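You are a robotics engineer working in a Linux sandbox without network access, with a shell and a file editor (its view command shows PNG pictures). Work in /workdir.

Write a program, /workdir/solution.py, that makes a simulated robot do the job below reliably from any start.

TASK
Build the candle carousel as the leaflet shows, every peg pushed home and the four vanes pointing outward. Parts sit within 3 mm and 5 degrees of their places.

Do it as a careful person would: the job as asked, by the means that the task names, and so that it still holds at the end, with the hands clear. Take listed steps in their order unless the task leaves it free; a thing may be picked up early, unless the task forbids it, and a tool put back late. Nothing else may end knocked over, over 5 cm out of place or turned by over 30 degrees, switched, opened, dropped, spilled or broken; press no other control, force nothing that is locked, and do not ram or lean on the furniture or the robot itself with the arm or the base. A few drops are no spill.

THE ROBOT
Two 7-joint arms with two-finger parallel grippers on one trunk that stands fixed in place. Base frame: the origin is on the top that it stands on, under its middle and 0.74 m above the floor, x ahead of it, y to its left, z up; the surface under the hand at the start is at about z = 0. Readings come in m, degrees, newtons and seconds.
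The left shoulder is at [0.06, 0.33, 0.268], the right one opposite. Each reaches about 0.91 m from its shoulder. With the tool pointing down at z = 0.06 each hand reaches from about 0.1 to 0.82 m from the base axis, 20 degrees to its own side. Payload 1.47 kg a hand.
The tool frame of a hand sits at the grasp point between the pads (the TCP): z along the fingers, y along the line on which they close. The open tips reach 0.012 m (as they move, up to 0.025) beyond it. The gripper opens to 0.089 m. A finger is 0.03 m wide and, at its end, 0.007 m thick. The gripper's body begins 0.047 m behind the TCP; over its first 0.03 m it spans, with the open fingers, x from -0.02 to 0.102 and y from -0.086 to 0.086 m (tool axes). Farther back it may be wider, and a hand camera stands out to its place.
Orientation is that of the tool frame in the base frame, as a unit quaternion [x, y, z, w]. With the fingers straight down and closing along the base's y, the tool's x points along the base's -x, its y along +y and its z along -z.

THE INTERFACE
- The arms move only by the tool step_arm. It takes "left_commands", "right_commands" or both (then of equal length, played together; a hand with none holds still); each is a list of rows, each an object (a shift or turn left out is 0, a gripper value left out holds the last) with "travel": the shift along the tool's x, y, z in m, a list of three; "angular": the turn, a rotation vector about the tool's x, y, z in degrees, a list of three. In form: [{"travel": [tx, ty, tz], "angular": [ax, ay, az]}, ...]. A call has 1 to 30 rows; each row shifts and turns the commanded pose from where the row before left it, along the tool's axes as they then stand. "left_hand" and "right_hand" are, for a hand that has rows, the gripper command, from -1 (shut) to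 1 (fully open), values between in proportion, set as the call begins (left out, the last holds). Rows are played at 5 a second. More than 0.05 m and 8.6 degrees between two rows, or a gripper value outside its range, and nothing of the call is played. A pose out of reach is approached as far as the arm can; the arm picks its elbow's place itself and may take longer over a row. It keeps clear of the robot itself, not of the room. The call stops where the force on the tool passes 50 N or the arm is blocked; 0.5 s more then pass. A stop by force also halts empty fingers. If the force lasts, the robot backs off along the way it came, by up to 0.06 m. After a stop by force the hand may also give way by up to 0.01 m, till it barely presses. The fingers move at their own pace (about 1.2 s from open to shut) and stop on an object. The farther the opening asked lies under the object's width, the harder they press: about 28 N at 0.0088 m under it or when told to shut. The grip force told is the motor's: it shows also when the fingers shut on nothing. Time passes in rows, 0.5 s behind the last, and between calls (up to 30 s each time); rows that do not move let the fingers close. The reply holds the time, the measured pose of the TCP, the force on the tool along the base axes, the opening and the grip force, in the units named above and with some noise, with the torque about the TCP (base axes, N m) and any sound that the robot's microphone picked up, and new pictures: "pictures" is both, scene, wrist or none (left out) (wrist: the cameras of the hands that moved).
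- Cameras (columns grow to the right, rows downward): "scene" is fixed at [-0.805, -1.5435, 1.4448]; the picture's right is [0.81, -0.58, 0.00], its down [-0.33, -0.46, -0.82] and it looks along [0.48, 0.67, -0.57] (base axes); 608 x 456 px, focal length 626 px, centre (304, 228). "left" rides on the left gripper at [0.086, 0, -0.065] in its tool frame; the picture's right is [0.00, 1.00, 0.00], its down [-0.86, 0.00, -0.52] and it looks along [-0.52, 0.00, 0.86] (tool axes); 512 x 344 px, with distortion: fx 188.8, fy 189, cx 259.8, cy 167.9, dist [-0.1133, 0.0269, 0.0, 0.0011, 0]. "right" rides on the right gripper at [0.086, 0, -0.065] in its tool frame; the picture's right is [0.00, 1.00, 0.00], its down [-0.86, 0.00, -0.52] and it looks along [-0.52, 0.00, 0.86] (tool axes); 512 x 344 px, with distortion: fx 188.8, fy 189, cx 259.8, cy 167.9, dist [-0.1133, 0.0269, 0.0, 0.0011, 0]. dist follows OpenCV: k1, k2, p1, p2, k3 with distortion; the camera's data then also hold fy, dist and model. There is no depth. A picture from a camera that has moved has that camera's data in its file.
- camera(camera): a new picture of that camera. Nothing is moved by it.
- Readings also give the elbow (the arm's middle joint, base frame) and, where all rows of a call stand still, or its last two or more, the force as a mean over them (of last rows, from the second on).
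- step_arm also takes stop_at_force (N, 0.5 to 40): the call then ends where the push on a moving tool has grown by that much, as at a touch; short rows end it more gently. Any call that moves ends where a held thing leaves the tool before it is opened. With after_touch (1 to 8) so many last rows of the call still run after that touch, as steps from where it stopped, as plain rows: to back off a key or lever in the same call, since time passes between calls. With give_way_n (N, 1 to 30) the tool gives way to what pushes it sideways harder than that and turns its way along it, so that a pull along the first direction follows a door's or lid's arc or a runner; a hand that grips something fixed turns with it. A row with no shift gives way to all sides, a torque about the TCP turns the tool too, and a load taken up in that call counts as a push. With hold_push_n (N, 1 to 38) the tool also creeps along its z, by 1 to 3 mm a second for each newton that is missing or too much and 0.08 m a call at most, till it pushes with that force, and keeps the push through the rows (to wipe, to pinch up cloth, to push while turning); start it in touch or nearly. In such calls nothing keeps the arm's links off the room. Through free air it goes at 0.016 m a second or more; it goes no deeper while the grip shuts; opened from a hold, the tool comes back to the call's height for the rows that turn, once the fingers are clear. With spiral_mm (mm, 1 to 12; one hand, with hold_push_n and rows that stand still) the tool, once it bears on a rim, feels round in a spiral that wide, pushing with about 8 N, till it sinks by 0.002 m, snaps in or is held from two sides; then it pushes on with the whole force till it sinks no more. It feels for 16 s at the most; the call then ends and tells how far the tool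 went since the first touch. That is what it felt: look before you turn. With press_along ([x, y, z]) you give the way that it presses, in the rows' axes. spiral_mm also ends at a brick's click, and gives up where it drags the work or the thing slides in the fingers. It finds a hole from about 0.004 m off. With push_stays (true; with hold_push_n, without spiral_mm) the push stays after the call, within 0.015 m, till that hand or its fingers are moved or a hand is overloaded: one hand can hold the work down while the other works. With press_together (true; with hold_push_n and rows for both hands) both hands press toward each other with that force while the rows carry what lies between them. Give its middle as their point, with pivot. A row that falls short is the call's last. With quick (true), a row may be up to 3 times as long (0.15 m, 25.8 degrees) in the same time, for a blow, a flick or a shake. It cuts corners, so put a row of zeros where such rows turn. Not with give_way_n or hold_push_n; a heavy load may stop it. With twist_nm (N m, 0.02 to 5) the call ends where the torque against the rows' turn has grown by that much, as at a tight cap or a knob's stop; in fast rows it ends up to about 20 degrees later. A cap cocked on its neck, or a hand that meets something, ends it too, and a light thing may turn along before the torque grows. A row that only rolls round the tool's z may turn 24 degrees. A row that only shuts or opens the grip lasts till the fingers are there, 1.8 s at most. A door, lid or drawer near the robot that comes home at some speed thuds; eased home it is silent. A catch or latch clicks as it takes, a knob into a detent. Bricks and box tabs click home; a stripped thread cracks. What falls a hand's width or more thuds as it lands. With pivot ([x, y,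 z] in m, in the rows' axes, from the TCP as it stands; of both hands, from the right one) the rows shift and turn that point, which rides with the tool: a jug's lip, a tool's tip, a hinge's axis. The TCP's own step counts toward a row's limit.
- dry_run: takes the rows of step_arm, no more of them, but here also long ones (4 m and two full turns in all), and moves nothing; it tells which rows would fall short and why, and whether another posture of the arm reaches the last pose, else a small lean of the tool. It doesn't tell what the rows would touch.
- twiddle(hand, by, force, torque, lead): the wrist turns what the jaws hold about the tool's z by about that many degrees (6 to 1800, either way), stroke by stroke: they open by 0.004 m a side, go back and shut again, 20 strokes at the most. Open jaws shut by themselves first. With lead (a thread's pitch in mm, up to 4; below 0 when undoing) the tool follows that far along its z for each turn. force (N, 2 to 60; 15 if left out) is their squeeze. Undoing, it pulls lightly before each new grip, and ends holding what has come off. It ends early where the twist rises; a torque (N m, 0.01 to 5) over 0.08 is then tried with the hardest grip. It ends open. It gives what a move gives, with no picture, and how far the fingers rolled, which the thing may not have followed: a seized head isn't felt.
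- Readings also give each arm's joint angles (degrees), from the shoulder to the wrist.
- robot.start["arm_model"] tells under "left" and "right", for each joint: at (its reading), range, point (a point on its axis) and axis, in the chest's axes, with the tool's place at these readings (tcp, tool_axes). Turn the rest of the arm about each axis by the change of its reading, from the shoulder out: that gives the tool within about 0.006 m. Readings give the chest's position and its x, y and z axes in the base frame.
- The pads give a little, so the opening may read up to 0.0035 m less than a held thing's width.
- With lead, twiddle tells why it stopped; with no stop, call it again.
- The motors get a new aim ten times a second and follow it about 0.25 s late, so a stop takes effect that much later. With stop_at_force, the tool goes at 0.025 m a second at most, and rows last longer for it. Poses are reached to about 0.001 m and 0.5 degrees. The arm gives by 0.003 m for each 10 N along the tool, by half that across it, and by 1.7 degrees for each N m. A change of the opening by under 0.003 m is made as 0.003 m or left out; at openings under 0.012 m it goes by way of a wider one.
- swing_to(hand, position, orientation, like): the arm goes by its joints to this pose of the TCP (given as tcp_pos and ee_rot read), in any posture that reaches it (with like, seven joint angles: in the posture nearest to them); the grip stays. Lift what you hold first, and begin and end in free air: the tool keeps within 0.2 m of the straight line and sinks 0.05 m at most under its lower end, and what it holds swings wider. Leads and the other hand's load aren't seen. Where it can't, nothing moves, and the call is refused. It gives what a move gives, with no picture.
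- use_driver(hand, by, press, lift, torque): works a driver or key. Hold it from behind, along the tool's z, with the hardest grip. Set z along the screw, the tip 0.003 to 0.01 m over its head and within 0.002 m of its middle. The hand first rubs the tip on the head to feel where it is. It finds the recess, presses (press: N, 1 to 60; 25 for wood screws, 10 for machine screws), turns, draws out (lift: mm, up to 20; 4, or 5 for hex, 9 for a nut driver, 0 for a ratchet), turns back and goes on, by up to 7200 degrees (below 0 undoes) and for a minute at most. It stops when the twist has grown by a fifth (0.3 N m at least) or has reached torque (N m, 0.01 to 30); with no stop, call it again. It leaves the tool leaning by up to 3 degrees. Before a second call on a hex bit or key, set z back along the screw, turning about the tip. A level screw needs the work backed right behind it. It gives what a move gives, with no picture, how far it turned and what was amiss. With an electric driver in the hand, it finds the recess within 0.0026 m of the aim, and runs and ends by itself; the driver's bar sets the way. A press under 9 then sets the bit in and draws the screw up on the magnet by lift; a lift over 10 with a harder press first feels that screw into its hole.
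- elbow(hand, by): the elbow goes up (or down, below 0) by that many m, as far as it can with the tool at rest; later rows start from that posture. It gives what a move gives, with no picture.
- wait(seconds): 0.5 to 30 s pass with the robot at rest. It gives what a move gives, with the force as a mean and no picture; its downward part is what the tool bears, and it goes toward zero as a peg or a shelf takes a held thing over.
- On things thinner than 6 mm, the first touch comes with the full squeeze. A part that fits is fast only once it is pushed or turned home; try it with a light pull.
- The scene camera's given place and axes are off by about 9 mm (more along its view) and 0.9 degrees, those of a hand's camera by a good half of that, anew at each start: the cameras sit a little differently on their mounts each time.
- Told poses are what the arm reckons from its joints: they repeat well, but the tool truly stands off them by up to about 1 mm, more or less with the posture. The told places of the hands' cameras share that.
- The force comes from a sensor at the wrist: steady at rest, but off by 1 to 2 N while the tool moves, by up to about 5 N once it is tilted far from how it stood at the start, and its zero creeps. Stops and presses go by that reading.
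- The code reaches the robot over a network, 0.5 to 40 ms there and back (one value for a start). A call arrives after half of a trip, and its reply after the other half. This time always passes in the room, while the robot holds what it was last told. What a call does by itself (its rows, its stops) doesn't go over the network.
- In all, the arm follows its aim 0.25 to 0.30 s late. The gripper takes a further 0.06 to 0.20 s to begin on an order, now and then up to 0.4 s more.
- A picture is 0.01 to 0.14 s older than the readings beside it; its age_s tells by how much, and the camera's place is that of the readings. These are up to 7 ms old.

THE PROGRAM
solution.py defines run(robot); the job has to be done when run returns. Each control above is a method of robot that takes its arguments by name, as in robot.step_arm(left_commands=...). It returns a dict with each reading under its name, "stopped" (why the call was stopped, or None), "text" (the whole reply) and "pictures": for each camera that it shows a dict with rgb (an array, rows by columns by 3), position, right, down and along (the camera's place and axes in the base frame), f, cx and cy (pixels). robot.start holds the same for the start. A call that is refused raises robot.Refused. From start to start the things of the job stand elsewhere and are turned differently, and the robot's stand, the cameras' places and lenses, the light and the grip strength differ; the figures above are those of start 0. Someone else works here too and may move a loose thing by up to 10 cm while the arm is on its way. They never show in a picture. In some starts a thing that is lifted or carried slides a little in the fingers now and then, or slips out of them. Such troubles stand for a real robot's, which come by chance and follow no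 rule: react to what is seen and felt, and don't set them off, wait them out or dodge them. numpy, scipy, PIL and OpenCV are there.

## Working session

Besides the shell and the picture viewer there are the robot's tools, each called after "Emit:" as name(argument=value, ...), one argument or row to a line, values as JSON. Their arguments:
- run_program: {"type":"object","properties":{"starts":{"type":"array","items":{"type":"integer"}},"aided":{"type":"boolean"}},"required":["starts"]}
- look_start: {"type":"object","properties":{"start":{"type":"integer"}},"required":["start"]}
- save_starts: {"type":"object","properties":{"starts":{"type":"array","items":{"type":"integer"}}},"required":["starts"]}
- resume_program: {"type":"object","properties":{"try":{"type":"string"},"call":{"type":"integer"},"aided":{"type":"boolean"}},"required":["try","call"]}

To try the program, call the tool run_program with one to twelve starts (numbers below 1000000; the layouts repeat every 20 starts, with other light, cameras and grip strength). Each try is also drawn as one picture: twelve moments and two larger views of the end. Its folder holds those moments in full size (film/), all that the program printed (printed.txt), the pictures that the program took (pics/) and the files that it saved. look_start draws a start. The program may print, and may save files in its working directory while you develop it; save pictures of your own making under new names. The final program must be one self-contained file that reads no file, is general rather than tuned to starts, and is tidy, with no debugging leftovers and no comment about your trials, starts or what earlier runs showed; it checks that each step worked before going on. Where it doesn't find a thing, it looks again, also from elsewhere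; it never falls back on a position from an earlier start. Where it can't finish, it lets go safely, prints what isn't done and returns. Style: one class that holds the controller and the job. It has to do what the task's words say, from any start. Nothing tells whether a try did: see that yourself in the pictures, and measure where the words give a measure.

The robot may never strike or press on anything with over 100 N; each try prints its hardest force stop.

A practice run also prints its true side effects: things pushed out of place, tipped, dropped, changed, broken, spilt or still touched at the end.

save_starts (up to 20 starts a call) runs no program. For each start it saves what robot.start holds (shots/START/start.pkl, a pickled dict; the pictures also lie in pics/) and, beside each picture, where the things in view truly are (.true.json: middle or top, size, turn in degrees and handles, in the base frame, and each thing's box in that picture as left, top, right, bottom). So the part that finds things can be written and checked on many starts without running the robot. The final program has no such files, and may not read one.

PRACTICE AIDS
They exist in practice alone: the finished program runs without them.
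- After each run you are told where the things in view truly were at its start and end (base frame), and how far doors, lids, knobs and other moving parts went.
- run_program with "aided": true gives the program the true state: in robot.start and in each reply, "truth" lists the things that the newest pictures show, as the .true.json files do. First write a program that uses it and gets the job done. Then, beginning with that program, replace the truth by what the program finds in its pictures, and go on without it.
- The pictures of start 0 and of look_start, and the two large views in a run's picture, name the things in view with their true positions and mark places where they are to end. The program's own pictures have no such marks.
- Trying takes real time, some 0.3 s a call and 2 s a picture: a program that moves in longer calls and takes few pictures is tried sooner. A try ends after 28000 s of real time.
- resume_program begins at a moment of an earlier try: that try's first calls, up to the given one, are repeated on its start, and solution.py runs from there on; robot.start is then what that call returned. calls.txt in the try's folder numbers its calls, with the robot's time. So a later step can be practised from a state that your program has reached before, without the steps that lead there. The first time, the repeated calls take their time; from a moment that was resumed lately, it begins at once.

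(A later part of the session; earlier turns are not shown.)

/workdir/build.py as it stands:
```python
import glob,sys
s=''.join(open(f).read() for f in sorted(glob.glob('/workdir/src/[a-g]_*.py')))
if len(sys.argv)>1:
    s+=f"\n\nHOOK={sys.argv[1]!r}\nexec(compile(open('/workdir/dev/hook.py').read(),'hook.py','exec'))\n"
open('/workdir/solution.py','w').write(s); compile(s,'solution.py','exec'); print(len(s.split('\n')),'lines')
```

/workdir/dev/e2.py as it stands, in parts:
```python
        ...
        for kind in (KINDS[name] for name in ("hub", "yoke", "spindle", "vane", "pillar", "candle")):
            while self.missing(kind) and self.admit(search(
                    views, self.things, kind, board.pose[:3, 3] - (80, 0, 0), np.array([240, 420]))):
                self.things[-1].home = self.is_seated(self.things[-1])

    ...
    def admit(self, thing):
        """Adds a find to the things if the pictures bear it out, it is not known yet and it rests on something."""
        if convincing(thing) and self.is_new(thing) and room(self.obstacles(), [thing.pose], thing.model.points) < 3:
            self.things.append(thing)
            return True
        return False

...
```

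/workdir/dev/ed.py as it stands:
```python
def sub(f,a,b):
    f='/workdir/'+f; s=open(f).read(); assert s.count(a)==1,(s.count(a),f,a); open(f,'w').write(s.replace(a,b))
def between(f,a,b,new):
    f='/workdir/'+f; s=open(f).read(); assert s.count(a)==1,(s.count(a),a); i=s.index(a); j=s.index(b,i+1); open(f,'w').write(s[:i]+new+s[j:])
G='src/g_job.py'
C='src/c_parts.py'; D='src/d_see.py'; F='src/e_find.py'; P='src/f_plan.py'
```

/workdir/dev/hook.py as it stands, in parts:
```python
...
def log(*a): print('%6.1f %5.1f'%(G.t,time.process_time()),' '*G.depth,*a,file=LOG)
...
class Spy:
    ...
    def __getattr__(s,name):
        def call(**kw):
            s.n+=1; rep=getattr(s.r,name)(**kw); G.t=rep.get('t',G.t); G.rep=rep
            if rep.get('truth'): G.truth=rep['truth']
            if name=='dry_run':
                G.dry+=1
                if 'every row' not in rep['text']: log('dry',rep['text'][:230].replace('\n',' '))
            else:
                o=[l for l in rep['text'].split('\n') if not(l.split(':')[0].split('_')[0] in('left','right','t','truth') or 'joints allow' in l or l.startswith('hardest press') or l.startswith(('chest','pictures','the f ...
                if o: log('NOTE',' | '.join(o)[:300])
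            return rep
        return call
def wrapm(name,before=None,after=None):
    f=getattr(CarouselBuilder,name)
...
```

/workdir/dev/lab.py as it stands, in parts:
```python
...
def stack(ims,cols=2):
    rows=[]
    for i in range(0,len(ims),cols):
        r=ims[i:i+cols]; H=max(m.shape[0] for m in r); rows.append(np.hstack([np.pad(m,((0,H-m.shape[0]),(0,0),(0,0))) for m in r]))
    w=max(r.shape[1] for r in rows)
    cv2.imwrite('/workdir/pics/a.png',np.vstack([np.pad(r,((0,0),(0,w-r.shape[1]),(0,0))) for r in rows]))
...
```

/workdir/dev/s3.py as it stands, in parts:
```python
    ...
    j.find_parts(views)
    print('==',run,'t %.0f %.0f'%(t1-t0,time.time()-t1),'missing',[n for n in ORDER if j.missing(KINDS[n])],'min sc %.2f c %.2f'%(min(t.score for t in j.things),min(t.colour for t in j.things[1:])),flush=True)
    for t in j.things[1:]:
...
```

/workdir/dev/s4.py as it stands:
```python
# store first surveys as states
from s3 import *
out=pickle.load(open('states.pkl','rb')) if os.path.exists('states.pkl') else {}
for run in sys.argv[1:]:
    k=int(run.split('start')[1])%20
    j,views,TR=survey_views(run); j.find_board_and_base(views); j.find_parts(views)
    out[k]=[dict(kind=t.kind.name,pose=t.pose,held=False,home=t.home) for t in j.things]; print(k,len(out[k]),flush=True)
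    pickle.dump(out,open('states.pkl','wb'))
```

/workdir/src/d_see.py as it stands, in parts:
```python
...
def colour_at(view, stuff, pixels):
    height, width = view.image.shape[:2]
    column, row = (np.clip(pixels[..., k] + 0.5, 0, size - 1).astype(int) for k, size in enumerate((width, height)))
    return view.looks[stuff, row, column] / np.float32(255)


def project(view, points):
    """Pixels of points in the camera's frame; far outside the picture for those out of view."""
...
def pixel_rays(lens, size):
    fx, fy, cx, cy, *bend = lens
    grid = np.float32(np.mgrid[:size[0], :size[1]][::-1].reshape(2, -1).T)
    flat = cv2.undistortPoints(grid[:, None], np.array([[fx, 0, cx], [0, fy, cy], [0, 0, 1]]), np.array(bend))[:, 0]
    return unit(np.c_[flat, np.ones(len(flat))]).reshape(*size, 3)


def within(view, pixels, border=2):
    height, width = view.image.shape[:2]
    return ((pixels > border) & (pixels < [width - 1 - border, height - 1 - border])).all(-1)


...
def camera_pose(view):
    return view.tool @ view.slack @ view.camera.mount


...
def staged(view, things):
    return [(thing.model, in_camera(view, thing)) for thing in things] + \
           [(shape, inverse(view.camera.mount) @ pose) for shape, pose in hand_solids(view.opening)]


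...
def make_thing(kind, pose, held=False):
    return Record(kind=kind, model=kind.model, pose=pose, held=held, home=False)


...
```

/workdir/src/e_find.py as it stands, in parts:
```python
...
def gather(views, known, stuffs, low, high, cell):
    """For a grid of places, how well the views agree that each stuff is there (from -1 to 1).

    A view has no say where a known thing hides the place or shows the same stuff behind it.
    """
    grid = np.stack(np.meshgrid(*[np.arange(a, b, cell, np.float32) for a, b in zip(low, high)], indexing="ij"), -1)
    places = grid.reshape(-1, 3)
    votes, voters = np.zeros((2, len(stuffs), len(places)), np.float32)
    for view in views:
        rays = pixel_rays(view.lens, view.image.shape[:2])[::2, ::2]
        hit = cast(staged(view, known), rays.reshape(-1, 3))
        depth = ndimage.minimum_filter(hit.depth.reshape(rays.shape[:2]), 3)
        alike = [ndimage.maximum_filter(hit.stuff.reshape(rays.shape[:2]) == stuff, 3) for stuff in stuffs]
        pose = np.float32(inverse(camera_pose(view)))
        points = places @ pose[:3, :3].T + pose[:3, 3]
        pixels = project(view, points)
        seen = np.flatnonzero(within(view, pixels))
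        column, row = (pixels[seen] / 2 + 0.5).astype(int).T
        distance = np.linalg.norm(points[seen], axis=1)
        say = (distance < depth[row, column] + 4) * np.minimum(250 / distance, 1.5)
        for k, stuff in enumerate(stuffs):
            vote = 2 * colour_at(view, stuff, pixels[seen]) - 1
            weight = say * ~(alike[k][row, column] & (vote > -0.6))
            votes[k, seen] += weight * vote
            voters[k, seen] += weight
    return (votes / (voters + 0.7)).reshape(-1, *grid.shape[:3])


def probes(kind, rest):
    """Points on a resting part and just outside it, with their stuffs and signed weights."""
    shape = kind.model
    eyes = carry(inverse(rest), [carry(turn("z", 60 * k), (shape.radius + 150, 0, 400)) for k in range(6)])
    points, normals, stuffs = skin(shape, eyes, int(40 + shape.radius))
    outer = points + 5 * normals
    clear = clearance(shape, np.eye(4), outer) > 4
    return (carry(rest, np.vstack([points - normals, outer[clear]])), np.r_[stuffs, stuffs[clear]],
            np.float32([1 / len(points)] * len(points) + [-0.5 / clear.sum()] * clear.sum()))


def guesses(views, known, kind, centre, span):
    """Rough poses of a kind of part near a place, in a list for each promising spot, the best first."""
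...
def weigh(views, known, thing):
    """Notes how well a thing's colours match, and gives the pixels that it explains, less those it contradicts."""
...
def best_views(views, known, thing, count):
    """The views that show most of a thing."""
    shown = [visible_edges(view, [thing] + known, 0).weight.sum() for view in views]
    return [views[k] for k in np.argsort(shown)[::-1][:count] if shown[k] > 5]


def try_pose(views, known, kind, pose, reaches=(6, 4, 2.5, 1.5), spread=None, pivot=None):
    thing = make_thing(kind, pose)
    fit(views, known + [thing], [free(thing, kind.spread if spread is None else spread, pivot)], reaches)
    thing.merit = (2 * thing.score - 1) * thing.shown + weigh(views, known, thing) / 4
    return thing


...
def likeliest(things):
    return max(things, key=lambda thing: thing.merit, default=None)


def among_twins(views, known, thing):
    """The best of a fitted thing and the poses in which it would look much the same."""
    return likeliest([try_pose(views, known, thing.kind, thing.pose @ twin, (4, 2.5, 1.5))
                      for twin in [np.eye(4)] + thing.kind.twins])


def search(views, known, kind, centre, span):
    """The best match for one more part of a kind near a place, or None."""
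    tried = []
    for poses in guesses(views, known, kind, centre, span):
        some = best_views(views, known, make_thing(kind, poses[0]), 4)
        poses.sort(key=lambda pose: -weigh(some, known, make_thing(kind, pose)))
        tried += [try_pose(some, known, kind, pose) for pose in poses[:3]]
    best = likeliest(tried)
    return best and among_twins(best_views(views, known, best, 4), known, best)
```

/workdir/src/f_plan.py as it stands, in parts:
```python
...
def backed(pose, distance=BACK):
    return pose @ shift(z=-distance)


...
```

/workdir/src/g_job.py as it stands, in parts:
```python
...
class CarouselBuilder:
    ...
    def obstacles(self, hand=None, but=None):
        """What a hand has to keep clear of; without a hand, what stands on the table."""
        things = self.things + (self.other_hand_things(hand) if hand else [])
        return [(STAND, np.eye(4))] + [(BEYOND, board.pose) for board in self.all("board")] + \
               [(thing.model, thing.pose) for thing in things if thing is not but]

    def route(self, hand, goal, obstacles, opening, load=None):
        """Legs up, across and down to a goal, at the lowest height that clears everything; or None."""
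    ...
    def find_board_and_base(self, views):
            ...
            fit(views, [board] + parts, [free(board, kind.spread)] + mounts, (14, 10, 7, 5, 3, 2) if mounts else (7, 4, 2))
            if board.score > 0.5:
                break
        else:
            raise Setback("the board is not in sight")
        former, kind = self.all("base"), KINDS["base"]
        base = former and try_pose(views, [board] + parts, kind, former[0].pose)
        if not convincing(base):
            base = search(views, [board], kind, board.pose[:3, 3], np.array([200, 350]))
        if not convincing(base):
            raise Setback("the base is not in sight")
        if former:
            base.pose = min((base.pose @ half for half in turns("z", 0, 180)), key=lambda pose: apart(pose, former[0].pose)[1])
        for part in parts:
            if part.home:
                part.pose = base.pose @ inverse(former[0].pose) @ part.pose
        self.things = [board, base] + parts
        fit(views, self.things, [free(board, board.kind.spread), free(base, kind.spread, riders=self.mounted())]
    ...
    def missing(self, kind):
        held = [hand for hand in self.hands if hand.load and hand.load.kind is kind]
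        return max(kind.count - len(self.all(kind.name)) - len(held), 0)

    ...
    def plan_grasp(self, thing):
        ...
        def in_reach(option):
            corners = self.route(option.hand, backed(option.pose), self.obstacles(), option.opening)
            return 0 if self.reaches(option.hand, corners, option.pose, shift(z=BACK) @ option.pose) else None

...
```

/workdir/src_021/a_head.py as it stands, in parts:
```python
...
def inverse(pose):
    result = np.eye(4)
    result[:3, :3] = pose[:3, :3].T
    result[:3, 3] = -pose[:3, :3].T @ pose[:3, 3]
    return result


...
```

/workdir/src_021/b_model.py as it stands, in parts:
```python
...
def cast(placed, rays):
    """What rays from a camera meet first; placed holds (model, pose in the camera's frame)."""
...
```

View /workdir/pics/a.png

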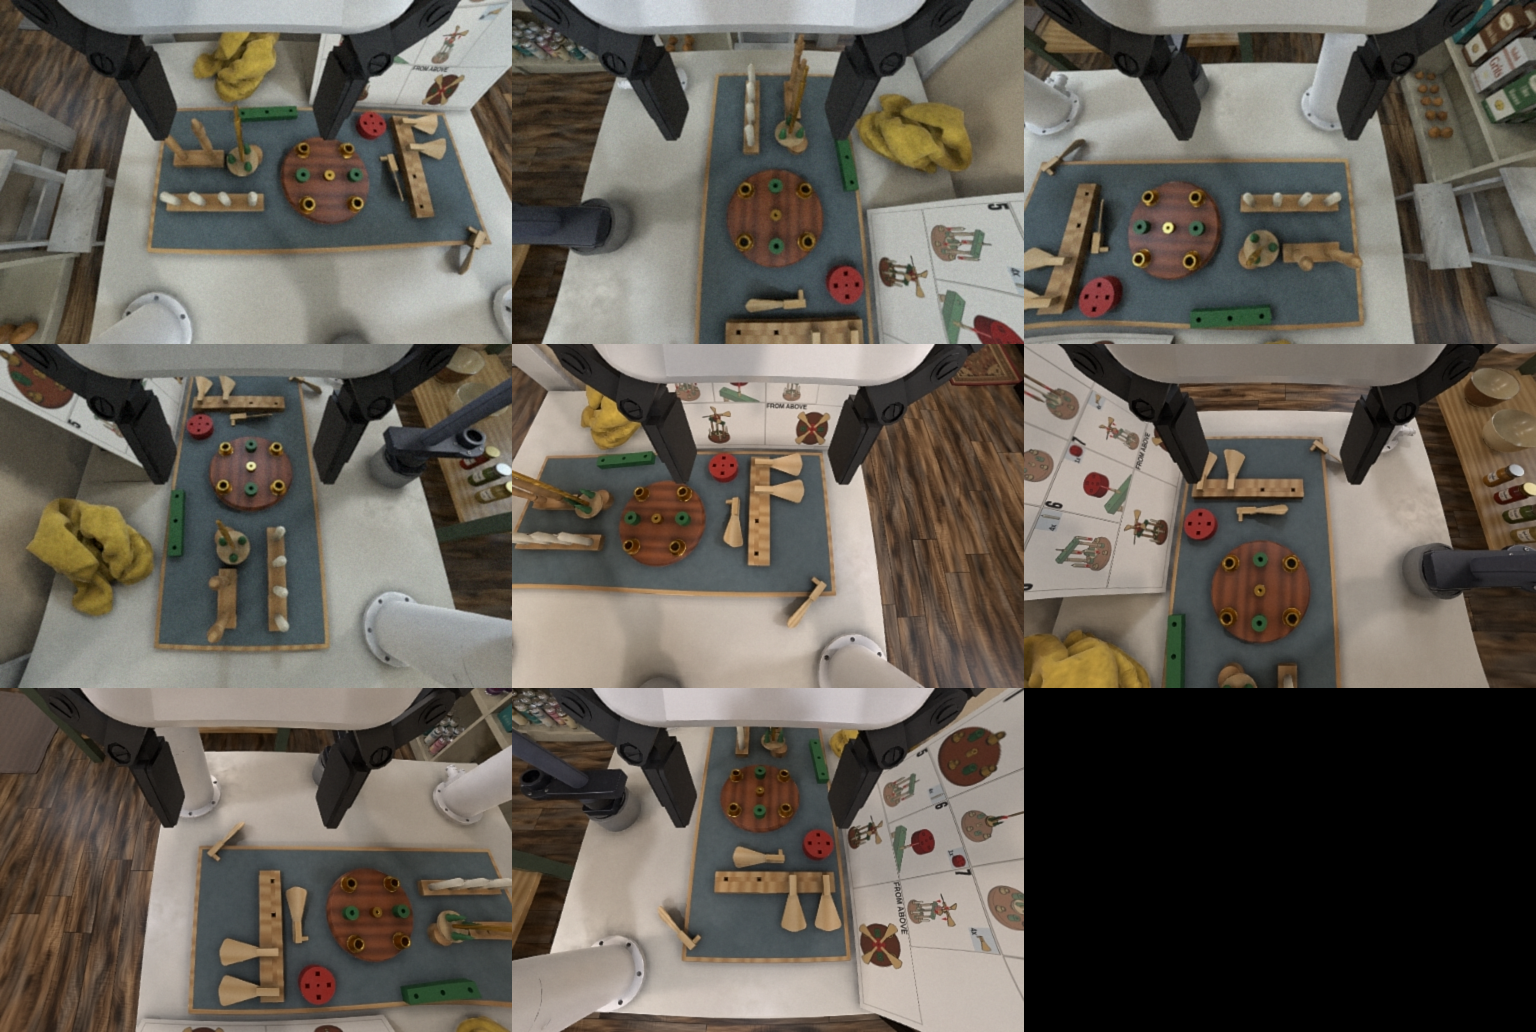

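```bash
cd /workdir/dev && timeout 100 python3 - <<'E'
from ed import *
between(F,'def search(views','XXXX' if 0 else '    return best and among_twins','''def search(views, known, kind, centre, span):
    """Matches for one more part of a kind near a place, the best first."""
    finds = []
    for poses in guesses(views, known, kind, centre, span):
        some = best_views(views, known, make_thing(kind, poses[0]), 4)
        poses.sort(key=lambda pose: -weigh(some, known, make_thing(kind, pose)))
        finds.append(likeliest(try_pose(some, known, kind, pose) for pose in poses[:6]))
    for find in sorted(finds, key=lambda find: -find.score * find.colour):
''')
sub(F,'    return best and among_twins(best_views(views, known, best, 4), known, best)','        yield among_twins(best_views(views, known, find, 4), known, find)')
sub(F,'key=lambda thing: thing.merit, default=None)','key=lambda thing: thing.merit)')
between(F,'    grid = np.stack(np.meshgrid','def probes(','''    grid = np.stack(np.meshgrid(*[np.arange(a, b, cell, np.float32) for a, b in zip(low, high)], indexing="ij"), -1)
    sights = []
    for view in views:
        rays = pixel_rays(view.lens, view.image.shape[:2])[::2, ::2]
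        hit = cast(staged(view, known), rays.reshape(-1, 3))
        depth = ndimage.minimum_filter(hit.depth.reshape(rays.shape[:2]), 3)
        alike = [ndimage.maximum_filter(hit.stuff.reshape(rays.shape[:2]) == stuff, 3) for stuff in stuffs]
        sights.append((view, np.float32(inverse(camera_pose(view))), depth, alike))

    def poll(places):
        votes, voters = np.zeros((2, len(stuffs), len(places)), np.float32)
        for view, pose, depth, alike in sights:
            points = places @ pose[:3, :3].T + pose[:3, 3]
            pixels = project(view, points)
            seen = np.flatnonzero(within(view, pixels))
            column, row = (pixels[seen] / 2 + 0.5).astype(int).T
            distance = np.linalg.norm(points[seen], axis=1)
            say = (distance < depth[row, column] + 4) * np.minimum(250 / distance, 1.5)
            for k, stuff in enumerate(stuffs):
                vote = 2 * colour_at(view, stuff, pixels[seen]) - 1
                weight = say * ~(alike[k][row, column] & (vote > -0.6))
                votes[k, seen] += weight * vote
                voters[k, seen] += weight
        return votes / (voters + 0.7)

    return np.stack([poll(slab.reshape(-1, 3)) for slab in grid], 1).reshape(-1, *grid.shape[:3])


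''')
sub(G,'''            base = search(views, [board], kind, board.pose[:3, 3], np.array([200, 350]))
''','''            base = next(search(views, [board], kind, board.pose[:3, 3], np.array([200, 350])), None)
''')
sub(G,'''            while self.missing(kind) and self.admit(search(
                    views, self.things, kind, board.pose[:3, 3] - (80, 0, 0), np.array([240, 420]))):
''','''            while self.missing(kind) and any(map(self.admit, search(
                    views, self.things, kind, board.pose[:3, 3] - (80, 0, 0), np.array([240, 420])))):
''')
sub(G,'corners = self.route(option.hand, backed(option.pose), self.obstacles(), option.opening)','corners = self.route(option.hand, backed(option.pose), self.obstacles(option.hand), option.opening)')
E
(timeout 500 /usr/bin/time -v python3 s3.py 021_start212 2>&1 | grep -E "==|vane|Maximum res" ) & timeout 500 python3 sim.py -vanes -v 1 2>&1 | tail -20; wait
```

```text
vane right [ 274 -222   58] yaw -90 tilt 3 [10.   0.   5.6] 30 8.2
   seat [208 -25 233] yaw 152 tilt 0 1.9
vane right [ 334 -222   58] yaw -90 tilt 3 [10.   0.   5.6] 30 11.9
   seat [220 -63 233] yaw -118 tilt 0 6.0
vane right [ 394 -222   58] yaw -90 tilt 3 [10.   0.   5.6] 30 10.0
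   seat [258 -52 233] yaw -28 tilt 0 3.2
vane left [ 180 -265   46] yaw 115 tilt 18 [20.   0.   5.6] 29.2 70.8
   seat [246 -14 233] yaw 62 tilt 0 1.8
1 vaR3/0:8 vaR3/0:12 vaR3/0:10 vaL18[x20]>H8[x70]>H11/0:71 cpu 19
```

```bash
cd /workdir/dev && sed -i "s/'min sc %.2f c %.2f'%(/'rss',__import__('resource').getrusage(0).ru_maxrss\/\/1024,'min sc %.2f c %.2f'%(/" s3.py && (timeout 560 python3 s3.py 021_start212 021_start200 021_start201 021_start202 021_start209 2>&1 | grep -E "==|vane|rror" ) & cd /workdir/dev; timeout 560 python3 s3.py 021_start206 021_start211 021_start214 021_start218 021_start219 2>&1 | grep -E "==|vane|rror"; wait
```

```text
== 021_start206 t 7 19 missing [] rss 260 min sc 0.67 c 0.82
    vane [ 126. -231.   14.] err [-1.8  0.5  0.6] yaw -130/-130 tilt 36/37 sc 0.75 n 308 c 0.97
== 021_start211 t 7 20 missing [] rss 262 min sc 0.67 c 0.80
    vane [ 213. -188.   24.] err [-0.1 -1.5  0.1] yaw -93/-94 tilt 75/77 sc 0.76 n 320 c 0.96
== 021_start214 t 7 26 missing [] rss 265 min sc 0.70 c 0.79
    vane [ 261. -139.   24.] err [-2.  -0.7 -0.3] yaw -12/-12 tilt 75/77 sc 0.88 n 375 c 0.96
    vane [ 186. -233.   25.] err [-2.5 -0.1  0.6] yaw -19/-19 tilt 7/6 sc 0.80 n 285 c 0.94
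== 021_start218 t 7 17 missing [] rss 279 min sc 0.72 c 0.80
    vane [ 177. -178.   12.] err [ 1.  -1.8 -0.2] yaw 87/86 tilt 77/77 sc 0.76 n 293 c 0.96
== 021_start219 t 7 19 missing [] rss 281 min sc 0.72 c 0.80
    vane [ 232. -331.   11.] err [ 1.2 -0.9 -0. ] yaw -170/-170 tilt 169/168 sc 0.80 n 353 c 0.95
== 021_start212 t 6 34 missing [] rss 289 min sc 0.58 c 0.79
    vane [ 324. -116.   24.] err [-0.1 -1.1  0.3] yaw -180/-180 tilt 75/77 sc 0.87 n 341 c 0.96
    vane [ 178. -247.   17.] err [-1.8 -1.6 -0.6] yaw 139/139 tilt 81/83 sc 0.65 n 275 c 0.79
== 021_start200 t 6 18 missing [] rss 289 min sc 0.67 c 0.82
    vane [  54. -195.   12.] err [-0.9  1.2  0. ] yaw 22/22 tilt 76/77 sc 0.75 n 255 c 0.97
== 021_start201 t 7 19 missing [] rss 289 min sc 0.65 c 0.80
    vane [ 171. -249.   23.] err [-2.  -0.7 -0.9] yaw 111/111 tilt 75/77 sc 0.74 n 275 c 0.93
== 021_start202 t 7 18 missing [] rss 289 min sc 0.72 c 0.80
    vane [ 195. -232.   13.] err [ 0.6 -0.4  0.7] yaw -49/-49 tilt 26/29 sc 0.85 n 306 c 0.95
== 021_start209 t 7 23 missing [] rss 289 min sc 0.62 c 0.79
    vane [ 157. -198.    7.] err [-0.2  0.4  0.3] yaw -105/-105 tilt 31/33 sc 0.77 n 345 c 0.97
```

```bash
cd /workdir/dev && python3 - <<'E'
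from ed import *
sub('dev/hook.py',"""                if o: log('NOTE',' | '.join(o)[:300])
""","""                if o: log('NOTE',' | '.join(o)[:300])
                if rep.get('stopped') or 'leant on' in rep['text']:
                    log('STOP call',s.n,*[f"{k}={np.round(rep[k],3).tolist()}" for k in rep if any(w in k for w in('tcp_pos','ee_rot','ft_force','moment','joint','elbow','width')) and k.split('_')[0]+'_commands' in kw])
""")
E
cd /workdir && python3 build.py 'most=6' && cd dev && timeout 500 python3 s4.py 021_start212
```

```text
1771 lines
12 15
```

Emit:
run_program(
  starts=[200,202,209,212,204,217,203,208,213,216],
  aided=true,
)

```text
start 200: the program ran to its end; ended at 1234 s after 837 calls; force stops 0; side effects: none; picture: runs/022_start200/film.png
truly, at the start (base frame, m): carousel base middle [0.275, -0.025, 0.028], turned -90.0 degrees; tree spindle middle [0.32, 0.115, 0.102], turned -90.0 degrees; turned pillar middle [0.315, 0.19, 0.082], turned -90.0 degrees; turned pillar middle [0.315, 0.245, 0.082], turned -90.0 degrees; yoke bar middle [0.395, 0.165, 0.02], turned -90.0 degrees; rotor hub middle [0.39, -0.14, 0.022], turned -90.0 degrees; wooden vane middle [0.055, -0.196, 0.012], turned 22.0 degrees; wooden vane middle [0.275, -0.253, 0.028], turned -90.0 degrees; wooden vane middle [0.335, -0.253, 0.028], turned -90.0 degrees; wooden vane middle [0.395, -0.253, 0.028], turned -90.0 degrees; carousel candle middle [0.23, 0.115, 0.05], turned -90.0 degrees; carousel candle middle [0.23, 0.16, 0.05], turned -90.0 degrees; carousel candle middle [0.23, 0.205, 0.05], turned -90.0 degrees; carousel candle middle [0.23, 0.25, 0.05], turned -90.0 degrees; leaflet middle [0.556, -0.207, 0.133], turned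 -90.0 degrees; yellow t-shirt middle [0.574, 0.136, 0.035], its own corners (two of the hem, then the upper outer ends) [[0.598, 0.076, 0.001], [0.551, 0.127, 0.001], [0.585, 0.242, 0.001], [0.613, 0.16, 0.001]], the middle of its top edge [0.595, 0.152, 0.077], 17% lying open
truly, at the end (base frame, m): carousel base middle [0.275, -0.025, 0.028], turned -90.0 degrees; tree spindle middle [0.275, -0.025, 0.118], turned -120.0 degrees; turned pillar middle [0.275, -0.075, 0.098], turned -90.0 degrees; turned pillar middle [0.275, 0.025, 0.098], turned 15.0 degrees; yoke bar middle [0.275, -0.025, 0.161], turned -90.0 degrees; rotor hub middle [0.276, -0.025, 0.193], turned 136.0 degrees; wooden vane middle [0.318, 0.019, 0.203], turned 46.0 degrees; wooden vane middle [0.232, 0.017, 0.203], turned 136.0 degrees; wooden vane middle [0.234, -0.069, 0.203], turned -134.0 degrees; wooden vane middle [0.32, -0.067, 0.203], turned -44.0 degrees; carousel candle middle [0.223, -0.069, 0.066], turned 15.0 degrees; carousel candle middle [0.327, 0.018, 0.066], turned -31.0 degrees; carousel candle middle [0.223, 0.018, 0.066], turned 135.0 degrees; carousel candle middle [0.327, -0.069, 0.066], turned -58.0 degrees
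The carousel is built.

start 202: the program ran to its end; ended at 1265 s after 881 calls; force stops 0; side effects: none; picture: runs/022_start202/film.png
truly, at the start (base frame, m): carousel base middle [0.294, -0.014, 0.028], turned -77.0 degrees; tree spindle middle [0.37, 0.165, 0.102], turned -90.0 degrees; turned pillar middle [0.365, 0.24, 0.082], turned -90.0 degrees; turned pillar middle [0.365, 0.295, 0.082], turned -90.0 degrees; yoke bar middle [0.445, 0.215, 0.02], turned -90.0 degrees; rotor hub middle [0.44, -0.09, 0.022], turned -90.0 degrees; wooden vane middle [0.194, -0.232, 0.012], turned -49.0 degrees; wooden vane middle [0.325, -0.203, 0.028], turned -90.0 degrees; wooden vane middle [0.385, -0.203, 0.028], turned -90.0 degrees; wooden vane middle [0.445, -0.203, 0.028], turned -90.0 degrees; carousel candle middle [0.28, 0.165, 0.05], turned -90.0 degrees; carousel candle middle [0.28, 0.21, 0.05], turned -90.0 degrees; carousel candle middle [0.28, 0.255, 0.05], turned -90.0 degrees; carousel candle middle [0.28, 0.3, 0.05], turned -90.0 degrees; yellow t-shirt middle [0.624, 0.186, 0.035], its own corners (two of the hem, then the upper outer ends) [[0.648, 0.126, 0.001], [0.601, 0.177, 0.001], [0.635, 0.292, 0.001], [0.663, 0.211, 0.001]], the middle of its top edge [0.645, 0.202, 0.077], 17% lying open; parts board middle [0.34, 0.025, 0.014], turned -90.0 degrees
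truly, at the end (base frame, m): carousel base middle [0.294, -0.014, 0.028], turned -77.0 degrees; tree spindle middle [0.294, -0.014, 0.118], turned -122.0 degrees; turned pillar middle [0.283, 0.035, 0.098], turned 28.0 degrees; turned pillar middle [0.305, -0.063, 0.098], turned -152.0 degrees; yoke bar middle [0.294, -0.014, 0.161], turned -77.0 degrees; rotor hub middle [0.294, -0.014, 0.193], turned 145.0 degrees; wooden vane middle [0.329, 0.036, 0.203], turned 55.0 degrees; wooden vane middle [0.244, 0.02, 0.203], turned 145.0 degrees; wooden vane middle [0.26, -0.065, 0.203], turned -125.0 degrees; wooden vane middle [0.344, -0.049, 0.203], turned -35.0 degrees; carousel candle middle [0.335, 0.04, 0.066], turned -17.0 degrees; carousel candle middle [0.234, 0.017, 0.066], turned 116.0 degrees; carousel candle middle [0.253, -0.068, 0.066], turned 163.0 degrees; carousel candle middle [0.355, -0.045, 0.066], turned -47.0 degrees
The carousel is built.

start 209: the program ran to its end; ended at 1160 s after 825 calls; force stops 0; side effects: none; picture: runs/022_start209/film.png
truly, at the start (base frame, m): carousel base middle [0.293, -0.014, 0.028], turned 89.0 degrees; tree spindle middle [0.431, 0.007, 0.102], turned 110.0 degrees; turned pillar middle [0.365, 0.24, 0.082], turned -90.0 degrees; turned pillar middle [0.365, 0.295, 0.082], turned -90.0 degrees; yoke bar middle [0.426, 0.198, 0.02], turned -73.0 degrees; rotor hub middle [0.44, -0.09, 0.022], turned -90.0 degrees; wooden vane middle [0.157, -0.198, 0.007], turned -105.0 degrees; wooden vane middle [0.325, -0.203, 0.028], turned -90.0 degrees; wooden vane middle [0.385, -0.203, 0.028], turned -90.0 degrees; wooden vane middle [0.445, -0.203, 0.028], turned -90.0 degrees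; carousel candle middle [0.28, 0.165, 0.05], turned -90.0 degrees; carousel candle middle [0.28, 0.21, 0.05], turned -90.0 degrees; carousel candle middle [0.28, 0.255, 0.05], turned -90.0 degrees; carousel candle middle [0.28, 0.3, 0.05], turned -90.0 degrees; yellow t-shirt middle [0.624, 0.186, 0.035], its own corners (two of the hem, then the upper outer ends) [[0.648, 0.126, 0.001], [0.601, 0.177, 0.001], [0.635, 0.292, 0.001], [0.663, 0.21, 0.001]], the middle of its top edge [0.645, 0.202, 0.077], 17% lying open; parts board middle [0.34, 0.025, 0.014], turned -90.0 degrees
truly, at the end (base frame, m): carousel base middle [0.293, -0.014, 0.028], turned 89.0 degrees; tree spindle middle [0.293, -0.014, 0.118], turned 88.0 degrees; turned pillar middle [0.294, 0.036, 0.098], turned 19.0 degrees; turned pillar middle [0.292, -0.064, 0.098], turned -166.0 degrees; yoke bar middle [0.293, -0.014, 0.161], turned -91.0 degrees; rotor hub middle [0.293, -0.014, 0.193], turned -136.0 degrees; wooden vane middle [0.25, -0.056, 0.203], turned -136.0 degrees; wooden vane middle [0.251, 0.03, 0.203], turned 134.0 degrees; wooden vane middle [0.336, -0.058, 0.203], turned -46.0 degrees; wooden vane middle [0.337, 0.028, 0.203], turned 44.0 degrees; carousel candle middle [0.24, -0.057, 0.066], turned 140.0 degrees; carousel candle middle [0.346, 0.029, 0.066], turned -32.0 degrees; carousel candle middle [0.242, 0.031, 0.066], turned 118.0 degrees; carousel candle middle [0.344, -0.059, 0.066], turned -60.0 degrees
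The carousel is built.

start 212: the program ran to its end; ended at 850 s after 598 calls; force stops 0; side effects: carousel vane is still touched; picture: runs/022_start212/film.png
truly, at the start (base frame, m): carousel base middle [0.325, 0.025, 0.028], turned -90.0 degrees; tree spindle middle [0.356, 0.183, 0.102], turned -176.0 degrees; turned pillar middle [0.365, 0.24, 0.082], turned -90.0 degrees; turned pillar middle [0.365, 0.295, 0.082], turned -90.0 degrees; yoke bar middle [0.465, 0.134, 0.02], turned 94.0 degrees; rotor hub middle [0.44, -0.09, 0.022], turned -90.0 degrees; wooden vane middle [0.18, -0.245, 0.018], turned 139.0 degrees; wooden vane middle [0.324, -0.115, 0.024], turned -180.0 degrees; wooden vane middle [0.385, -0.203, 0.028], turned -90.0 degrees; wooden vane middle [0.445, -0.203, 0.028], turned -90.0 degrees; carousel candle middle [0.28, 0.165, 0.05], turned -90.0 degrees; carousel candle middle [0.28, 0.21, 0.05], turned -90.0 degrees; carousel candle middle [0.28, 0.255, 0.05], turned -90.0 degrees; carousel candle middle [0.28, 0.3, 0.05], turned -90.0 degrees; leaflet middle [0.6, -0.175, 0.133], turned -90.0 degrees; yellow t-shirt middle [0.624, 0.186, 0.035], its own corners (two of the hem, then the upper outer ends) [[0.648, 0.126, 0.001], [0.601, 0.177, 0.001], [0.635, 0.292, 0.001], [0.663, 0.21, 0.001]], the middle of its top edge [0.645, 0.202, 0.077], 17% lying open
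truly, at the end (base frame, m): carousel base middle [0.325, 0.025, 0.028], turned -90.0 degrees; tree spindle middle [0.325, 0.025, 0.118], turned 150.0 degrees; turned pillar middle [0.325, -0.025, 0.098], turned -90.0 degrees; turned pillar middle [0.326, 0.075, 0.098], turned 0.0 degrees; yoke bar middle [0.326, 0.025, 0.161], turned -90.0 degrees; rotor hub middle [0.325, 0.025, 0.193], turned 135.0 degrees; wooden vane middle [0.18, -0.245, 0.018], turned 139.0 degrees; wooden vane middle [0.288, -0.345, 0.357], turned -129.0 degrees; wooden vane middle [0.385, -0.203, 0.027], turned -90.0 degrees; wooden vane middle [0.445, -0.203, 0.027], turned -90.0 degrees; carousel candle middle [0.273, -0.019, 0.066], turned 15.0 degrees; carousel candle middle [0.377, 0.069, 0.066], turned 29.0 degrees; carousel candle middle [0.273, 0.069, 0.066], turned 132.0 degrees; carousel candle middle [0.377, -0.019, 0.066], turned -60.0 degrees; parts board middle [0.34, 0.025, 0.014], turned -90.0 degrees; yellow t-shirt middle [0.624, 0.186, 0.035], its own corners (two of the hem, then the upper outer ends) [[0.648, 0.126, 0.001], [0.601, 0.177, 0.001], [0.635, 0.292, 0.001], [0.663, 0.21, 0.001]], the middle of its top edge [0.645, 0.202, 0.077], 17% lying open
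Setback: the vane is not where it was.
 "hook.py", line 116, in run
  File "solution.py", line 1752, in build
    done = self.attempt()
  File "solution.py", line 1737, in attempt
    self.survey()
    ~~~~~~~~~~~^^
  File "hook.py", line 51, in g
  File "solution.py", line 1174, in survey
    self.find_parts(views)
    ~~~~~~~~~~~~~~~^^^^^^^
  File "solution.py", line 1221, in find_parts
    doubtful += [thing] * (again.shown < 25 or again.score > 0.3 and again.colour > 0.55)
                ~~~~~~~~^~~~~~~~~~~~~~~~~~~~~~~~~~~~~~~~~~~~~~~~~~~~~~~~~~~~~~~~~~~~~~~~~
TypeError: can't multiply sequence by non-int of type 'numpy.bool'

start 204: the program ran to its end; ended at 1315 s after 914 calls; force stops 0; side effects: none; picture: runs/022_start204/film.png
truly, at the start (base frame, m): carousel base middle [0.325, 0.025, 0.028], turned -90.0 degrees; tree spindle middle [0.37, 0.165, 0.102], turned -90.0 degrees; turned pillar middle [0.365, 0.24, 0.082], turned -90.0 degrees; turned pillar middle [0.365, 0.295, 0.082], turned -90.0 degrees; yoke bar middle [0.46, 0.182, 0.02], turned 75.0 degrees; rotor hub middle [0.44, -0.09, 0.022], turned -90.0 degrees; wooden vane middle [0.162, -0.206, 0.017], turned 171.0 degrees; wooden vane middle [0.325, -0.203, 0.028], turned -90.0 degrees; wooden vane middle [0.385, -0.203, 0.028], turned -90.0 degrees; wooden vane middle [0.339, -0.12, 0.024], turned -174.0 degrees; carousel candle middle [0.28, 0.165, 0.05], turned -90.0 degrees; carousel candle middle [0.28, 0.21, 0.05], turned -90.0 degrees; carousel candle middle [0.28, 0.255, 0.05], turned -90.0 degrees; carousel candle middle [0.28, 0.3, 0.05], turned -90.0 degrees; leaflet middle [0.6, -0.175, 0.133], turned -90.0 degrees; yellow t-shirt middle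 [0.624, 0.186, 0.035], its own corners (two of the hem, then the upper outer ends) [[0.648, 0.126, 0.001], [0.601, 0.177, 0.001], [0.635, 0.292, 0.001], [0.663, 0.21, 0.001]], the middle of its top edge [0.645, 0.202, 0.077], 17% lying open
truly, at the end (base frame, m): carousel base middle [0.325, 0.025, 0.028], turned -90.0 degrees; tree spindle middle [0.325, 0.025, 0.118], turned -118.0 degrees; turned pillar middle [0.325, -0.025, 0.098], turned -90.0 degrees; turned pillar middle [0.325, 0.075, 0.098], turned -1.0 degrees; yoke bar middle [0.325, 0.025, 0.161], turned 90.0 degrees; rotor hub middle [0.326, 0.025, 0.193], turned 136.0 degrees; wooden vane middle [0.368, 0.068, 0.202], turned 46.0 degrees; wooden vane middle [0.284, -0.019, 0.203], turned -134.0 degrees; wooden vane middle [0.369, -0.017, 0.203], turned -44.0 degrees; wooden vane middle [0.282, 0.067, 0.203], turned 136.0 degrees; carousel candle middle [0.273, -0.019, 0.066], turned 15.0 degrees; carousel candle middle [0.377, 0.068, 0.066], turned -30.0 degrees; carousel candle middle [0.273, 0.068, 0.066], turned 135.0 degrees; carousel candle middle [0.377, -0.019, 0.066], turned -59.0 degrees
Setback: the vane is not where it was.
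The carousel is built.

start 217: the program ran to its end; ended at 1589 s after 998 calls; force stops 0; side effects: none; picture: runs/022_start217/film.png
truly, at the start (base frame, m): carousel base middle [0.25, -0.091, 0.028], turned -94.0 degrees; tree spindle middle [0.286, 0.122, 0.102], turned -110.0 degrees; turned pillar middle [0.315, 0.19, 0.082], turned -90.0 degrees; turned pillar middle [0.315, 0.245, 0.082], turned -90.0 degrees; yoke bar middle [0.395, 0.165, 0.02], turned -90.0 degrees; rotor hub middle [0.407, -0.048, 0.022], turned 91.0 degrees; wooden vane middle [0.185, -0.283, 0.024], turned 121.0 degrees; wooden vane middle [0.275, -0.253, 0.028], turned -90.0 degrees; wooden vane middle [0.335, -0.253, 0.028], turned -90.0 degrees; wooden vane middle [0.415, -0.231, 0.024], turned 83.0 degrees; carousel candle middle [0.23, 0.115, 0.05], turned -90.0 degrees; carousel candle middle [0.23, 0.16, 0.05], turned -90.0 degrees; carousel candle middle [0.23, 0.205, 0.05], turned -90.0 degrees; carousel candle middle [0.23, 0.25, 0.05], turned -90.0 degrees; leaflet middle [0.55, -0.225, 0.133], turned -90.0 degrees; parts board middle [0.29, -0.025, 0.014], turned -90.0 degrees
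truly, at the end (base frame, m): carousel base middle [0.25, -0.091, 0.028], turned -94.0 degrees; tree spindle middle [0.25, -0.091, 0.118], turned -139.0 degrees; turned pillar middle [0.254, -0.041, 0.098], turned 26.0 degrees; turned pillar middle [0.247, -0.141, 0.098], turned -151.0 degrees; yoke bar middle [0.25, -0.091, 0.161], turned -94.0 degrees; rotor hub middle [0.25, -0.091, 0.193], turned 40.0 degrees; wooden vane middle [0.296, -0.052, 0.203], turned 40.0 degrees; wooden vane middle [0.21, -0.044, 0.202], turned 130.0 degrees; wooden vane middle [0.203, -0.13, 0.203], turned -140.0 degrees; wooden vane middle [0.428, -0.231, 0.018], turned 71.0 degrees; carousel candle middle [0.195, -0.131, 0.066], turned -155.0 degrees; carousel candle middle [0.305, -0.051, 0.066], turned -4.0 degrees; carousel candle middle [0.201, -0.044, 0.066], turned 131.0 degrees; carousel candle middle [0.299, -0.138, 0.066], turned -63.0 degrees
Setback: the vane is not seen in the fingers.
Setback: the vane lies otherwise than it seemed.
Setback: the vane is not where it was.
Setback: the fingers closed to 0.0 mm on the vane.
Setback: the left arm: stopped in row 1 (left hand): the held thing left the tool; the commanded pose is now the measured one.
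Setback: the fingers closed to 0.0 mm on the vane.
Not done: vane.

start 203: the program ran to its end; ended at 1094 s after 776 calls; force stops 0; side effects: none; picture: runs/022_start203/film.png
truly, at the start (base frame, m): carousel base middle [0.275, -0.025, 0.028], turned -90.0 degrees; tree spindle middle [0.32, 0.115, 0.102], turned -90.0 degrees; turned pillar middle [0.315, 0.19, 0.082], turned -90.0 degrees; turned pillar middle [0.315, 0.245, 0.082], turned -90.0 degrees; yoke bar middle [0.4, 0.13, 0.02], turned -92.0 degrees; rotor hub middle [0.339, -0.156, 0.022], turned 91.0 degrees; wooden vane middle [0.162, -0.24, 0.015], turned -40.0 degrees; wooden vane middle [0.275, -0.253, 0.028], turned -90.0 degrees; wooden vane middle [0.335, -0.253, 0.028], turned -90.0 degrees; wooden vane middle [0.395, -0.253, 0.028], turned -90.0 degrees; carousel candle middle [0.23, 0.115, 0.05], turned -90.0 degrees; carousel candle middle [0.23, 0.16, 0.05], turned -90.0 degrees; carousel candle middle [0.23, 0.205, 0.05], turned -90.0 degrees; carousel candle middle [0.23, 0.25, 0.05], turned -90.0 degrees; leaflet middle [0.55, -0.225, 0.133], turned -90.0 degrees; yellow t-shirt middle [0.574, 0.136, 0.035], its own corners (two of the hem, then the upper outer ends) [[0.598, 0.076, 0.001], [0.551, 0.127, 0.001], [0.585, 0.242, 0.001], [0.613, 0.16, 0.001]], the middle of its top edge [0.595, 0.152, 0.077], 17% lying open
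truly, at the end (base frame, m): carousel base middle [0.275, -0.025, 0.028], turned -90.0 degrees; tree spindle middle [0.275, -0.025, 0.118], turned -120.0 degrees; turned pillar middle [0.275, -0.075, 0.098], turned -98.0 degrees; turned pillar middle [0.275, 0.025, 0.098], turned 15.0 degrees; yoke bar middle [0.275, -0.025, 0.161], turned -90.0 degrees; rotor hub middle [0.275, -0.025, 0.193], turned -136.0 degrees; wooden vane middle [0.319, 0.017, 0.203], turned 44.0 degrees; wooden vane middle [0.232, 0.018, 0.203], turned 134.0 degrees; wooden vane middle [0.232, -0.068, 0.203], turned -136.0 degrees; wooden vane middle [0.318, -0.068, 0.203], turned -46.0 degrees; carousel candle middle [0.223, -0.069, 0.066], turned 15.0 degrees; carousel candle middle [0.327, 0.019, 0.066], turned 30.0 degrees; carousel candle middle [0.223, 0.019, 0.066], turned 108.0 degrees; carousel candle middle [0.327, -0.069, 0.066], turned -60.0 degrees
The carousel is built.

start 208: the program ran to its end; ended at 1415 s after 935 calls; force stops 0; side effects: none; picture: runs/022_start208/film.png
truly, at the start (base frame, m): carousel base middle [0.325, 0.025, 0.028], turned -90.0 degrees; tree spindle middle [0.337, 0.185, 0.102], turned 12.0 degrees; turned pillar middle [0.365, 0.24, 0.082], turned -90.0 degrees; turned pillar middle [0.365, 0.295, 0.082], turned -90.0 degrees; yoke bar middle [0.445, 0.215, 0.02], turned -90.0 degrees; rotor hub middle [0.44, -0.09, 0.022], turned -90.0 degrees; wooden vane middle [0.227, -0.255, 0.018], turned -171.0 degrees; wooden vane middle [0.325, -0.203, 0.028], turned -90.0 degrees; wooden vane middle [0.385, -0.203, 0.028], turned -90.0 degrees; wooden vane middle [0.445, -0.203, 0.028], turned -90.0 degrees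; carousel candle middle [0.28, 0.165, 0.05], turned -90.0 degrees; carousel candle middle [0.28, 0.21, 0.05], turned -90.0 degrees; carousel candle middle [0.28, 0.255, 0.05], turned -90.0 degrees; carousel candle middle [0.28, 0.3, 0.05], turned -90.0 degrees; leaflet middle [0.606, -0.143, 0.133], turned -91.0 degrees; parts board middle [0.34, 0.025, 0.014], turned -90.0 degrees
truly, at the end (base frame, m): carousel base middle [0.325, 0.025, 0.028], turned -90.0 degrees; tree spindle middle [0.325, 0.025, 0.118], turned -16.0 degrees; turned pillar middle [0.325, 0.075, 0.098], turned 31.0 degrees; turned pillar middle [0.325, -0.025, 0.098], turned -165.0 degrees; yoke bar middle [0.325, 0.025, 0.161], turned -90.0 degrees; rotor hub middle [0.326, 0.025, 0.193], turned 135.0 degrees; wooden vane middle [0.369, 0.067, 0.203], turned 45.0 degrees; wooden vane middle [0.283, 0.068, 0.203], turned 135.0 degrees; wooden vane middle [0.282, -0.018, 0.203], turned -135.0 degrees; wooden vane middle [0.368, -0.018, 0.203], turned -45.0 degrees; carousel candle middle [0.273, -0.019, 0.066], turned 15.0 degrees; carousel candle middle [0.377, 0.069, 0.066], turned -30.0 degrees; carousel candle middle [0.273, 0.068, 0.066], turned 135.0 degrees; carousel candle middle [0.377, -0.019, 0.066], turned -59.0 degrees
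Setback: the fingers closed to 0.0 mm on the vane.
The carousel is built.

start 213: the program ran to its end; ended at 1230 s after 813 calls; force stops 0; side effects: none; picture: runs/022_start213/film.png
truly, at the start (base frame, m): carousel base middle [0.282, 0.02, 0.028], turned -98.0 degrees; tree spindle middle [0.347, 0.169, 0.102], turned -26.0 degrees; turned pillar middle [0.365, 0.24, 0.082], turned -90.0 degrees; turned pillar middle [0.365, 0.295, 0.082], turned -90.0 degrees; yoke bar middle [0.445, 0.215, 0.02], turned -90.0 degrees; rotor hub middle [0.453, 0.052, 0.022], turned 9.0 degrees; wooden vane middle [0.216, -0.23, 0.017], turned -156.0 degrees; wooden vane middle [0.269, -0.134, 0.024], turned -161.0 degrees; wooden vane middle [0.385, -0.203, 0.028], turned -90.0 degrees; wooden vane middle [0.445, -0.203, 0.028], turned -90.0 degrees; carousel candle middle [0.28, 0.165, 0.05], turned -90.0 degrees; carousel candle middle [0.28, 0.21, 0.05], turned -90.0 degrees; carousel candle middle [0.28, 0.255, 0.05], turned -90.0 degrees; carousel candle middle [0.28, 0.3, 0.05], turned -90.0 degrees; yellow t-shirt middle [0.624, 0.186, 0.035], its own corners (two of the hem, then the upper outer ends) [[0.648, 0.126, 0.001], [0.601, 0.177, 0.001], [0.635, 0.292, 0.001], [0.663, 0.21, 0.001]], the middle of its top edge [0.645, 0.202, 0.077], 17% lying open; parts board middle [0.34, 0.025, 0.014], turned -90.0 degrees
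truly, at the end (base frame, m): carousel base middle [0.282, 0.02, 0.028], turned -98.0 degrees; tree spindle middle [0.282, 0.02, 0.118], turned -39.0 degrees; turned pillar middle [0.289, 0.069, 0.098], turned 68.0 degrees; turned pillar middle [0.276, -0.03, 0.098], turned -172.0 degrees; yoke bar middle [0.282, 0.02, 0.161], turned -98.0 degrees; rotor hub middle [0.282, 0.02, 0.193], turned -143.0 degrees; wooden vane middle [0.215, -0.23, 0.017], turned -156.0 degrees; wooden vane middle [0.269, -0.133, 0.024], turned -162.0 degrees; wooden vane middle [0.385, -0.203, 0.027], turned -90.0 degrees; wooden vane middle [0.445, -0.203, 0.027], turned -90.0 degrees; carousel candle middle [0.225, -0.016, 0.066], turned 7.0 degrees; carousel candle middle [0.339, 0.056, 0.066], turned -23.0 degrees; carousel candle middle [0.328, -0.03, 0.066], turned -42.0 degrees; carousel candle middle [0.236, 0.07, 0.066], turned -12.0 degrees
Setback: the candle is not home.
Setback: the candle is not home.
Setback: the candle is not home.
Setback: the candle is not home.
Setback: the hub is not where it was.
Setback: the fingers closed to 0.0 mm on the vane.
Not done: vane.

start 216: the program ran to its end; ended at 1247 s after 836 calls; force stops 0; side effects: none; picture: runs/022_start216/film.png
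truly, at the start (base frame, m): carousel base middle [0.325, 0.025, 0.028], turned -90.0 degrees; tree spindle middle [0.37, 0.165, 0.102], turned -90.0 degrees; turned pillar middle [0.365, 0.24, 0.082], turned -90.0 degrees; turned pillar middle [0.365, 0.295, 0.082], turned -90.0 degrees; yoke bar middle [0.445, 0.215, 0.02], turned -90.0 degrees; rotor hub middle [0.44, -0.09, 0.022], turned -90.0 degrees; wooden vane middle [0.21, -0.251, 0.016], turned -145.0 degrees; wooden vane middle [0.325, -0.203, 0.028], turned -90.0 degrees; wooden vane middle [0.385, -0.203, 0.028], turned -90.0 degrees; wooden vane middle [0.445, -0.203, 0.028], turned -90.0 degrees; carousel candle middle [0.28, 0.165, 0.05], turned -90.0 degrees; carousel candle middle [0.28, 0.21, 0.05], turned -90.0 degrees; carousel candle middle [0.28, 0.255, 0.05], turned -90.0 degrees; carousel candle middle [0.28, 0.3, 0.05], turned -90.0 degrees; leaflet middle [0.6, -0.175, 0.133], turned -90.0 degrees; parts board middle [0.34, 0.025, 0.014], turned -90.0 degrees
truly, at the end (base frame, m): carousel base middle [0.325, 0.025, 0.028], turned -90.0 degrees; tree spindle middle [0.325, 0.025, 0.118], turned -119.0 degrees; turned pillar middle [0.325, -0.025, 0.098], turned -90.0 degrees; turned pillar middle [0.325, 0.075, 0.098], turned 15.0 degrees; yoke bar middle [0.325, 0.024, 0.161], turned 90.0 degrees; rotor hub middle [0.325, 0.025, 0.193], turned 136.0 degrees; wooden vane middle [0.367, 0.068, 0.203], turned 46.0 degrees; wooden vane middle [0.281, 0.067, 0.203], turned 136.0 degrees; wooden vane middle [0.283, -0.019, 0.203], turned -134.0 degrees; wooden vane middle [0.369, -0.018, 0.203], turned -44.0 degrees; carousel candle middle [0.273, -0.019, 0.066], turned 15.0 degrees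; carousel candle middle [0.273, 0.068, 0.066], turned -15.0 degrees; carousel candle middle [0.377, 0.068, 0.066], turned -165.0 degrees; carousel candle middle [0.377, -0.019, 0.066], turned -105.0 degrees
Setback: the yoke is not where it was.
The carousel is built.
```

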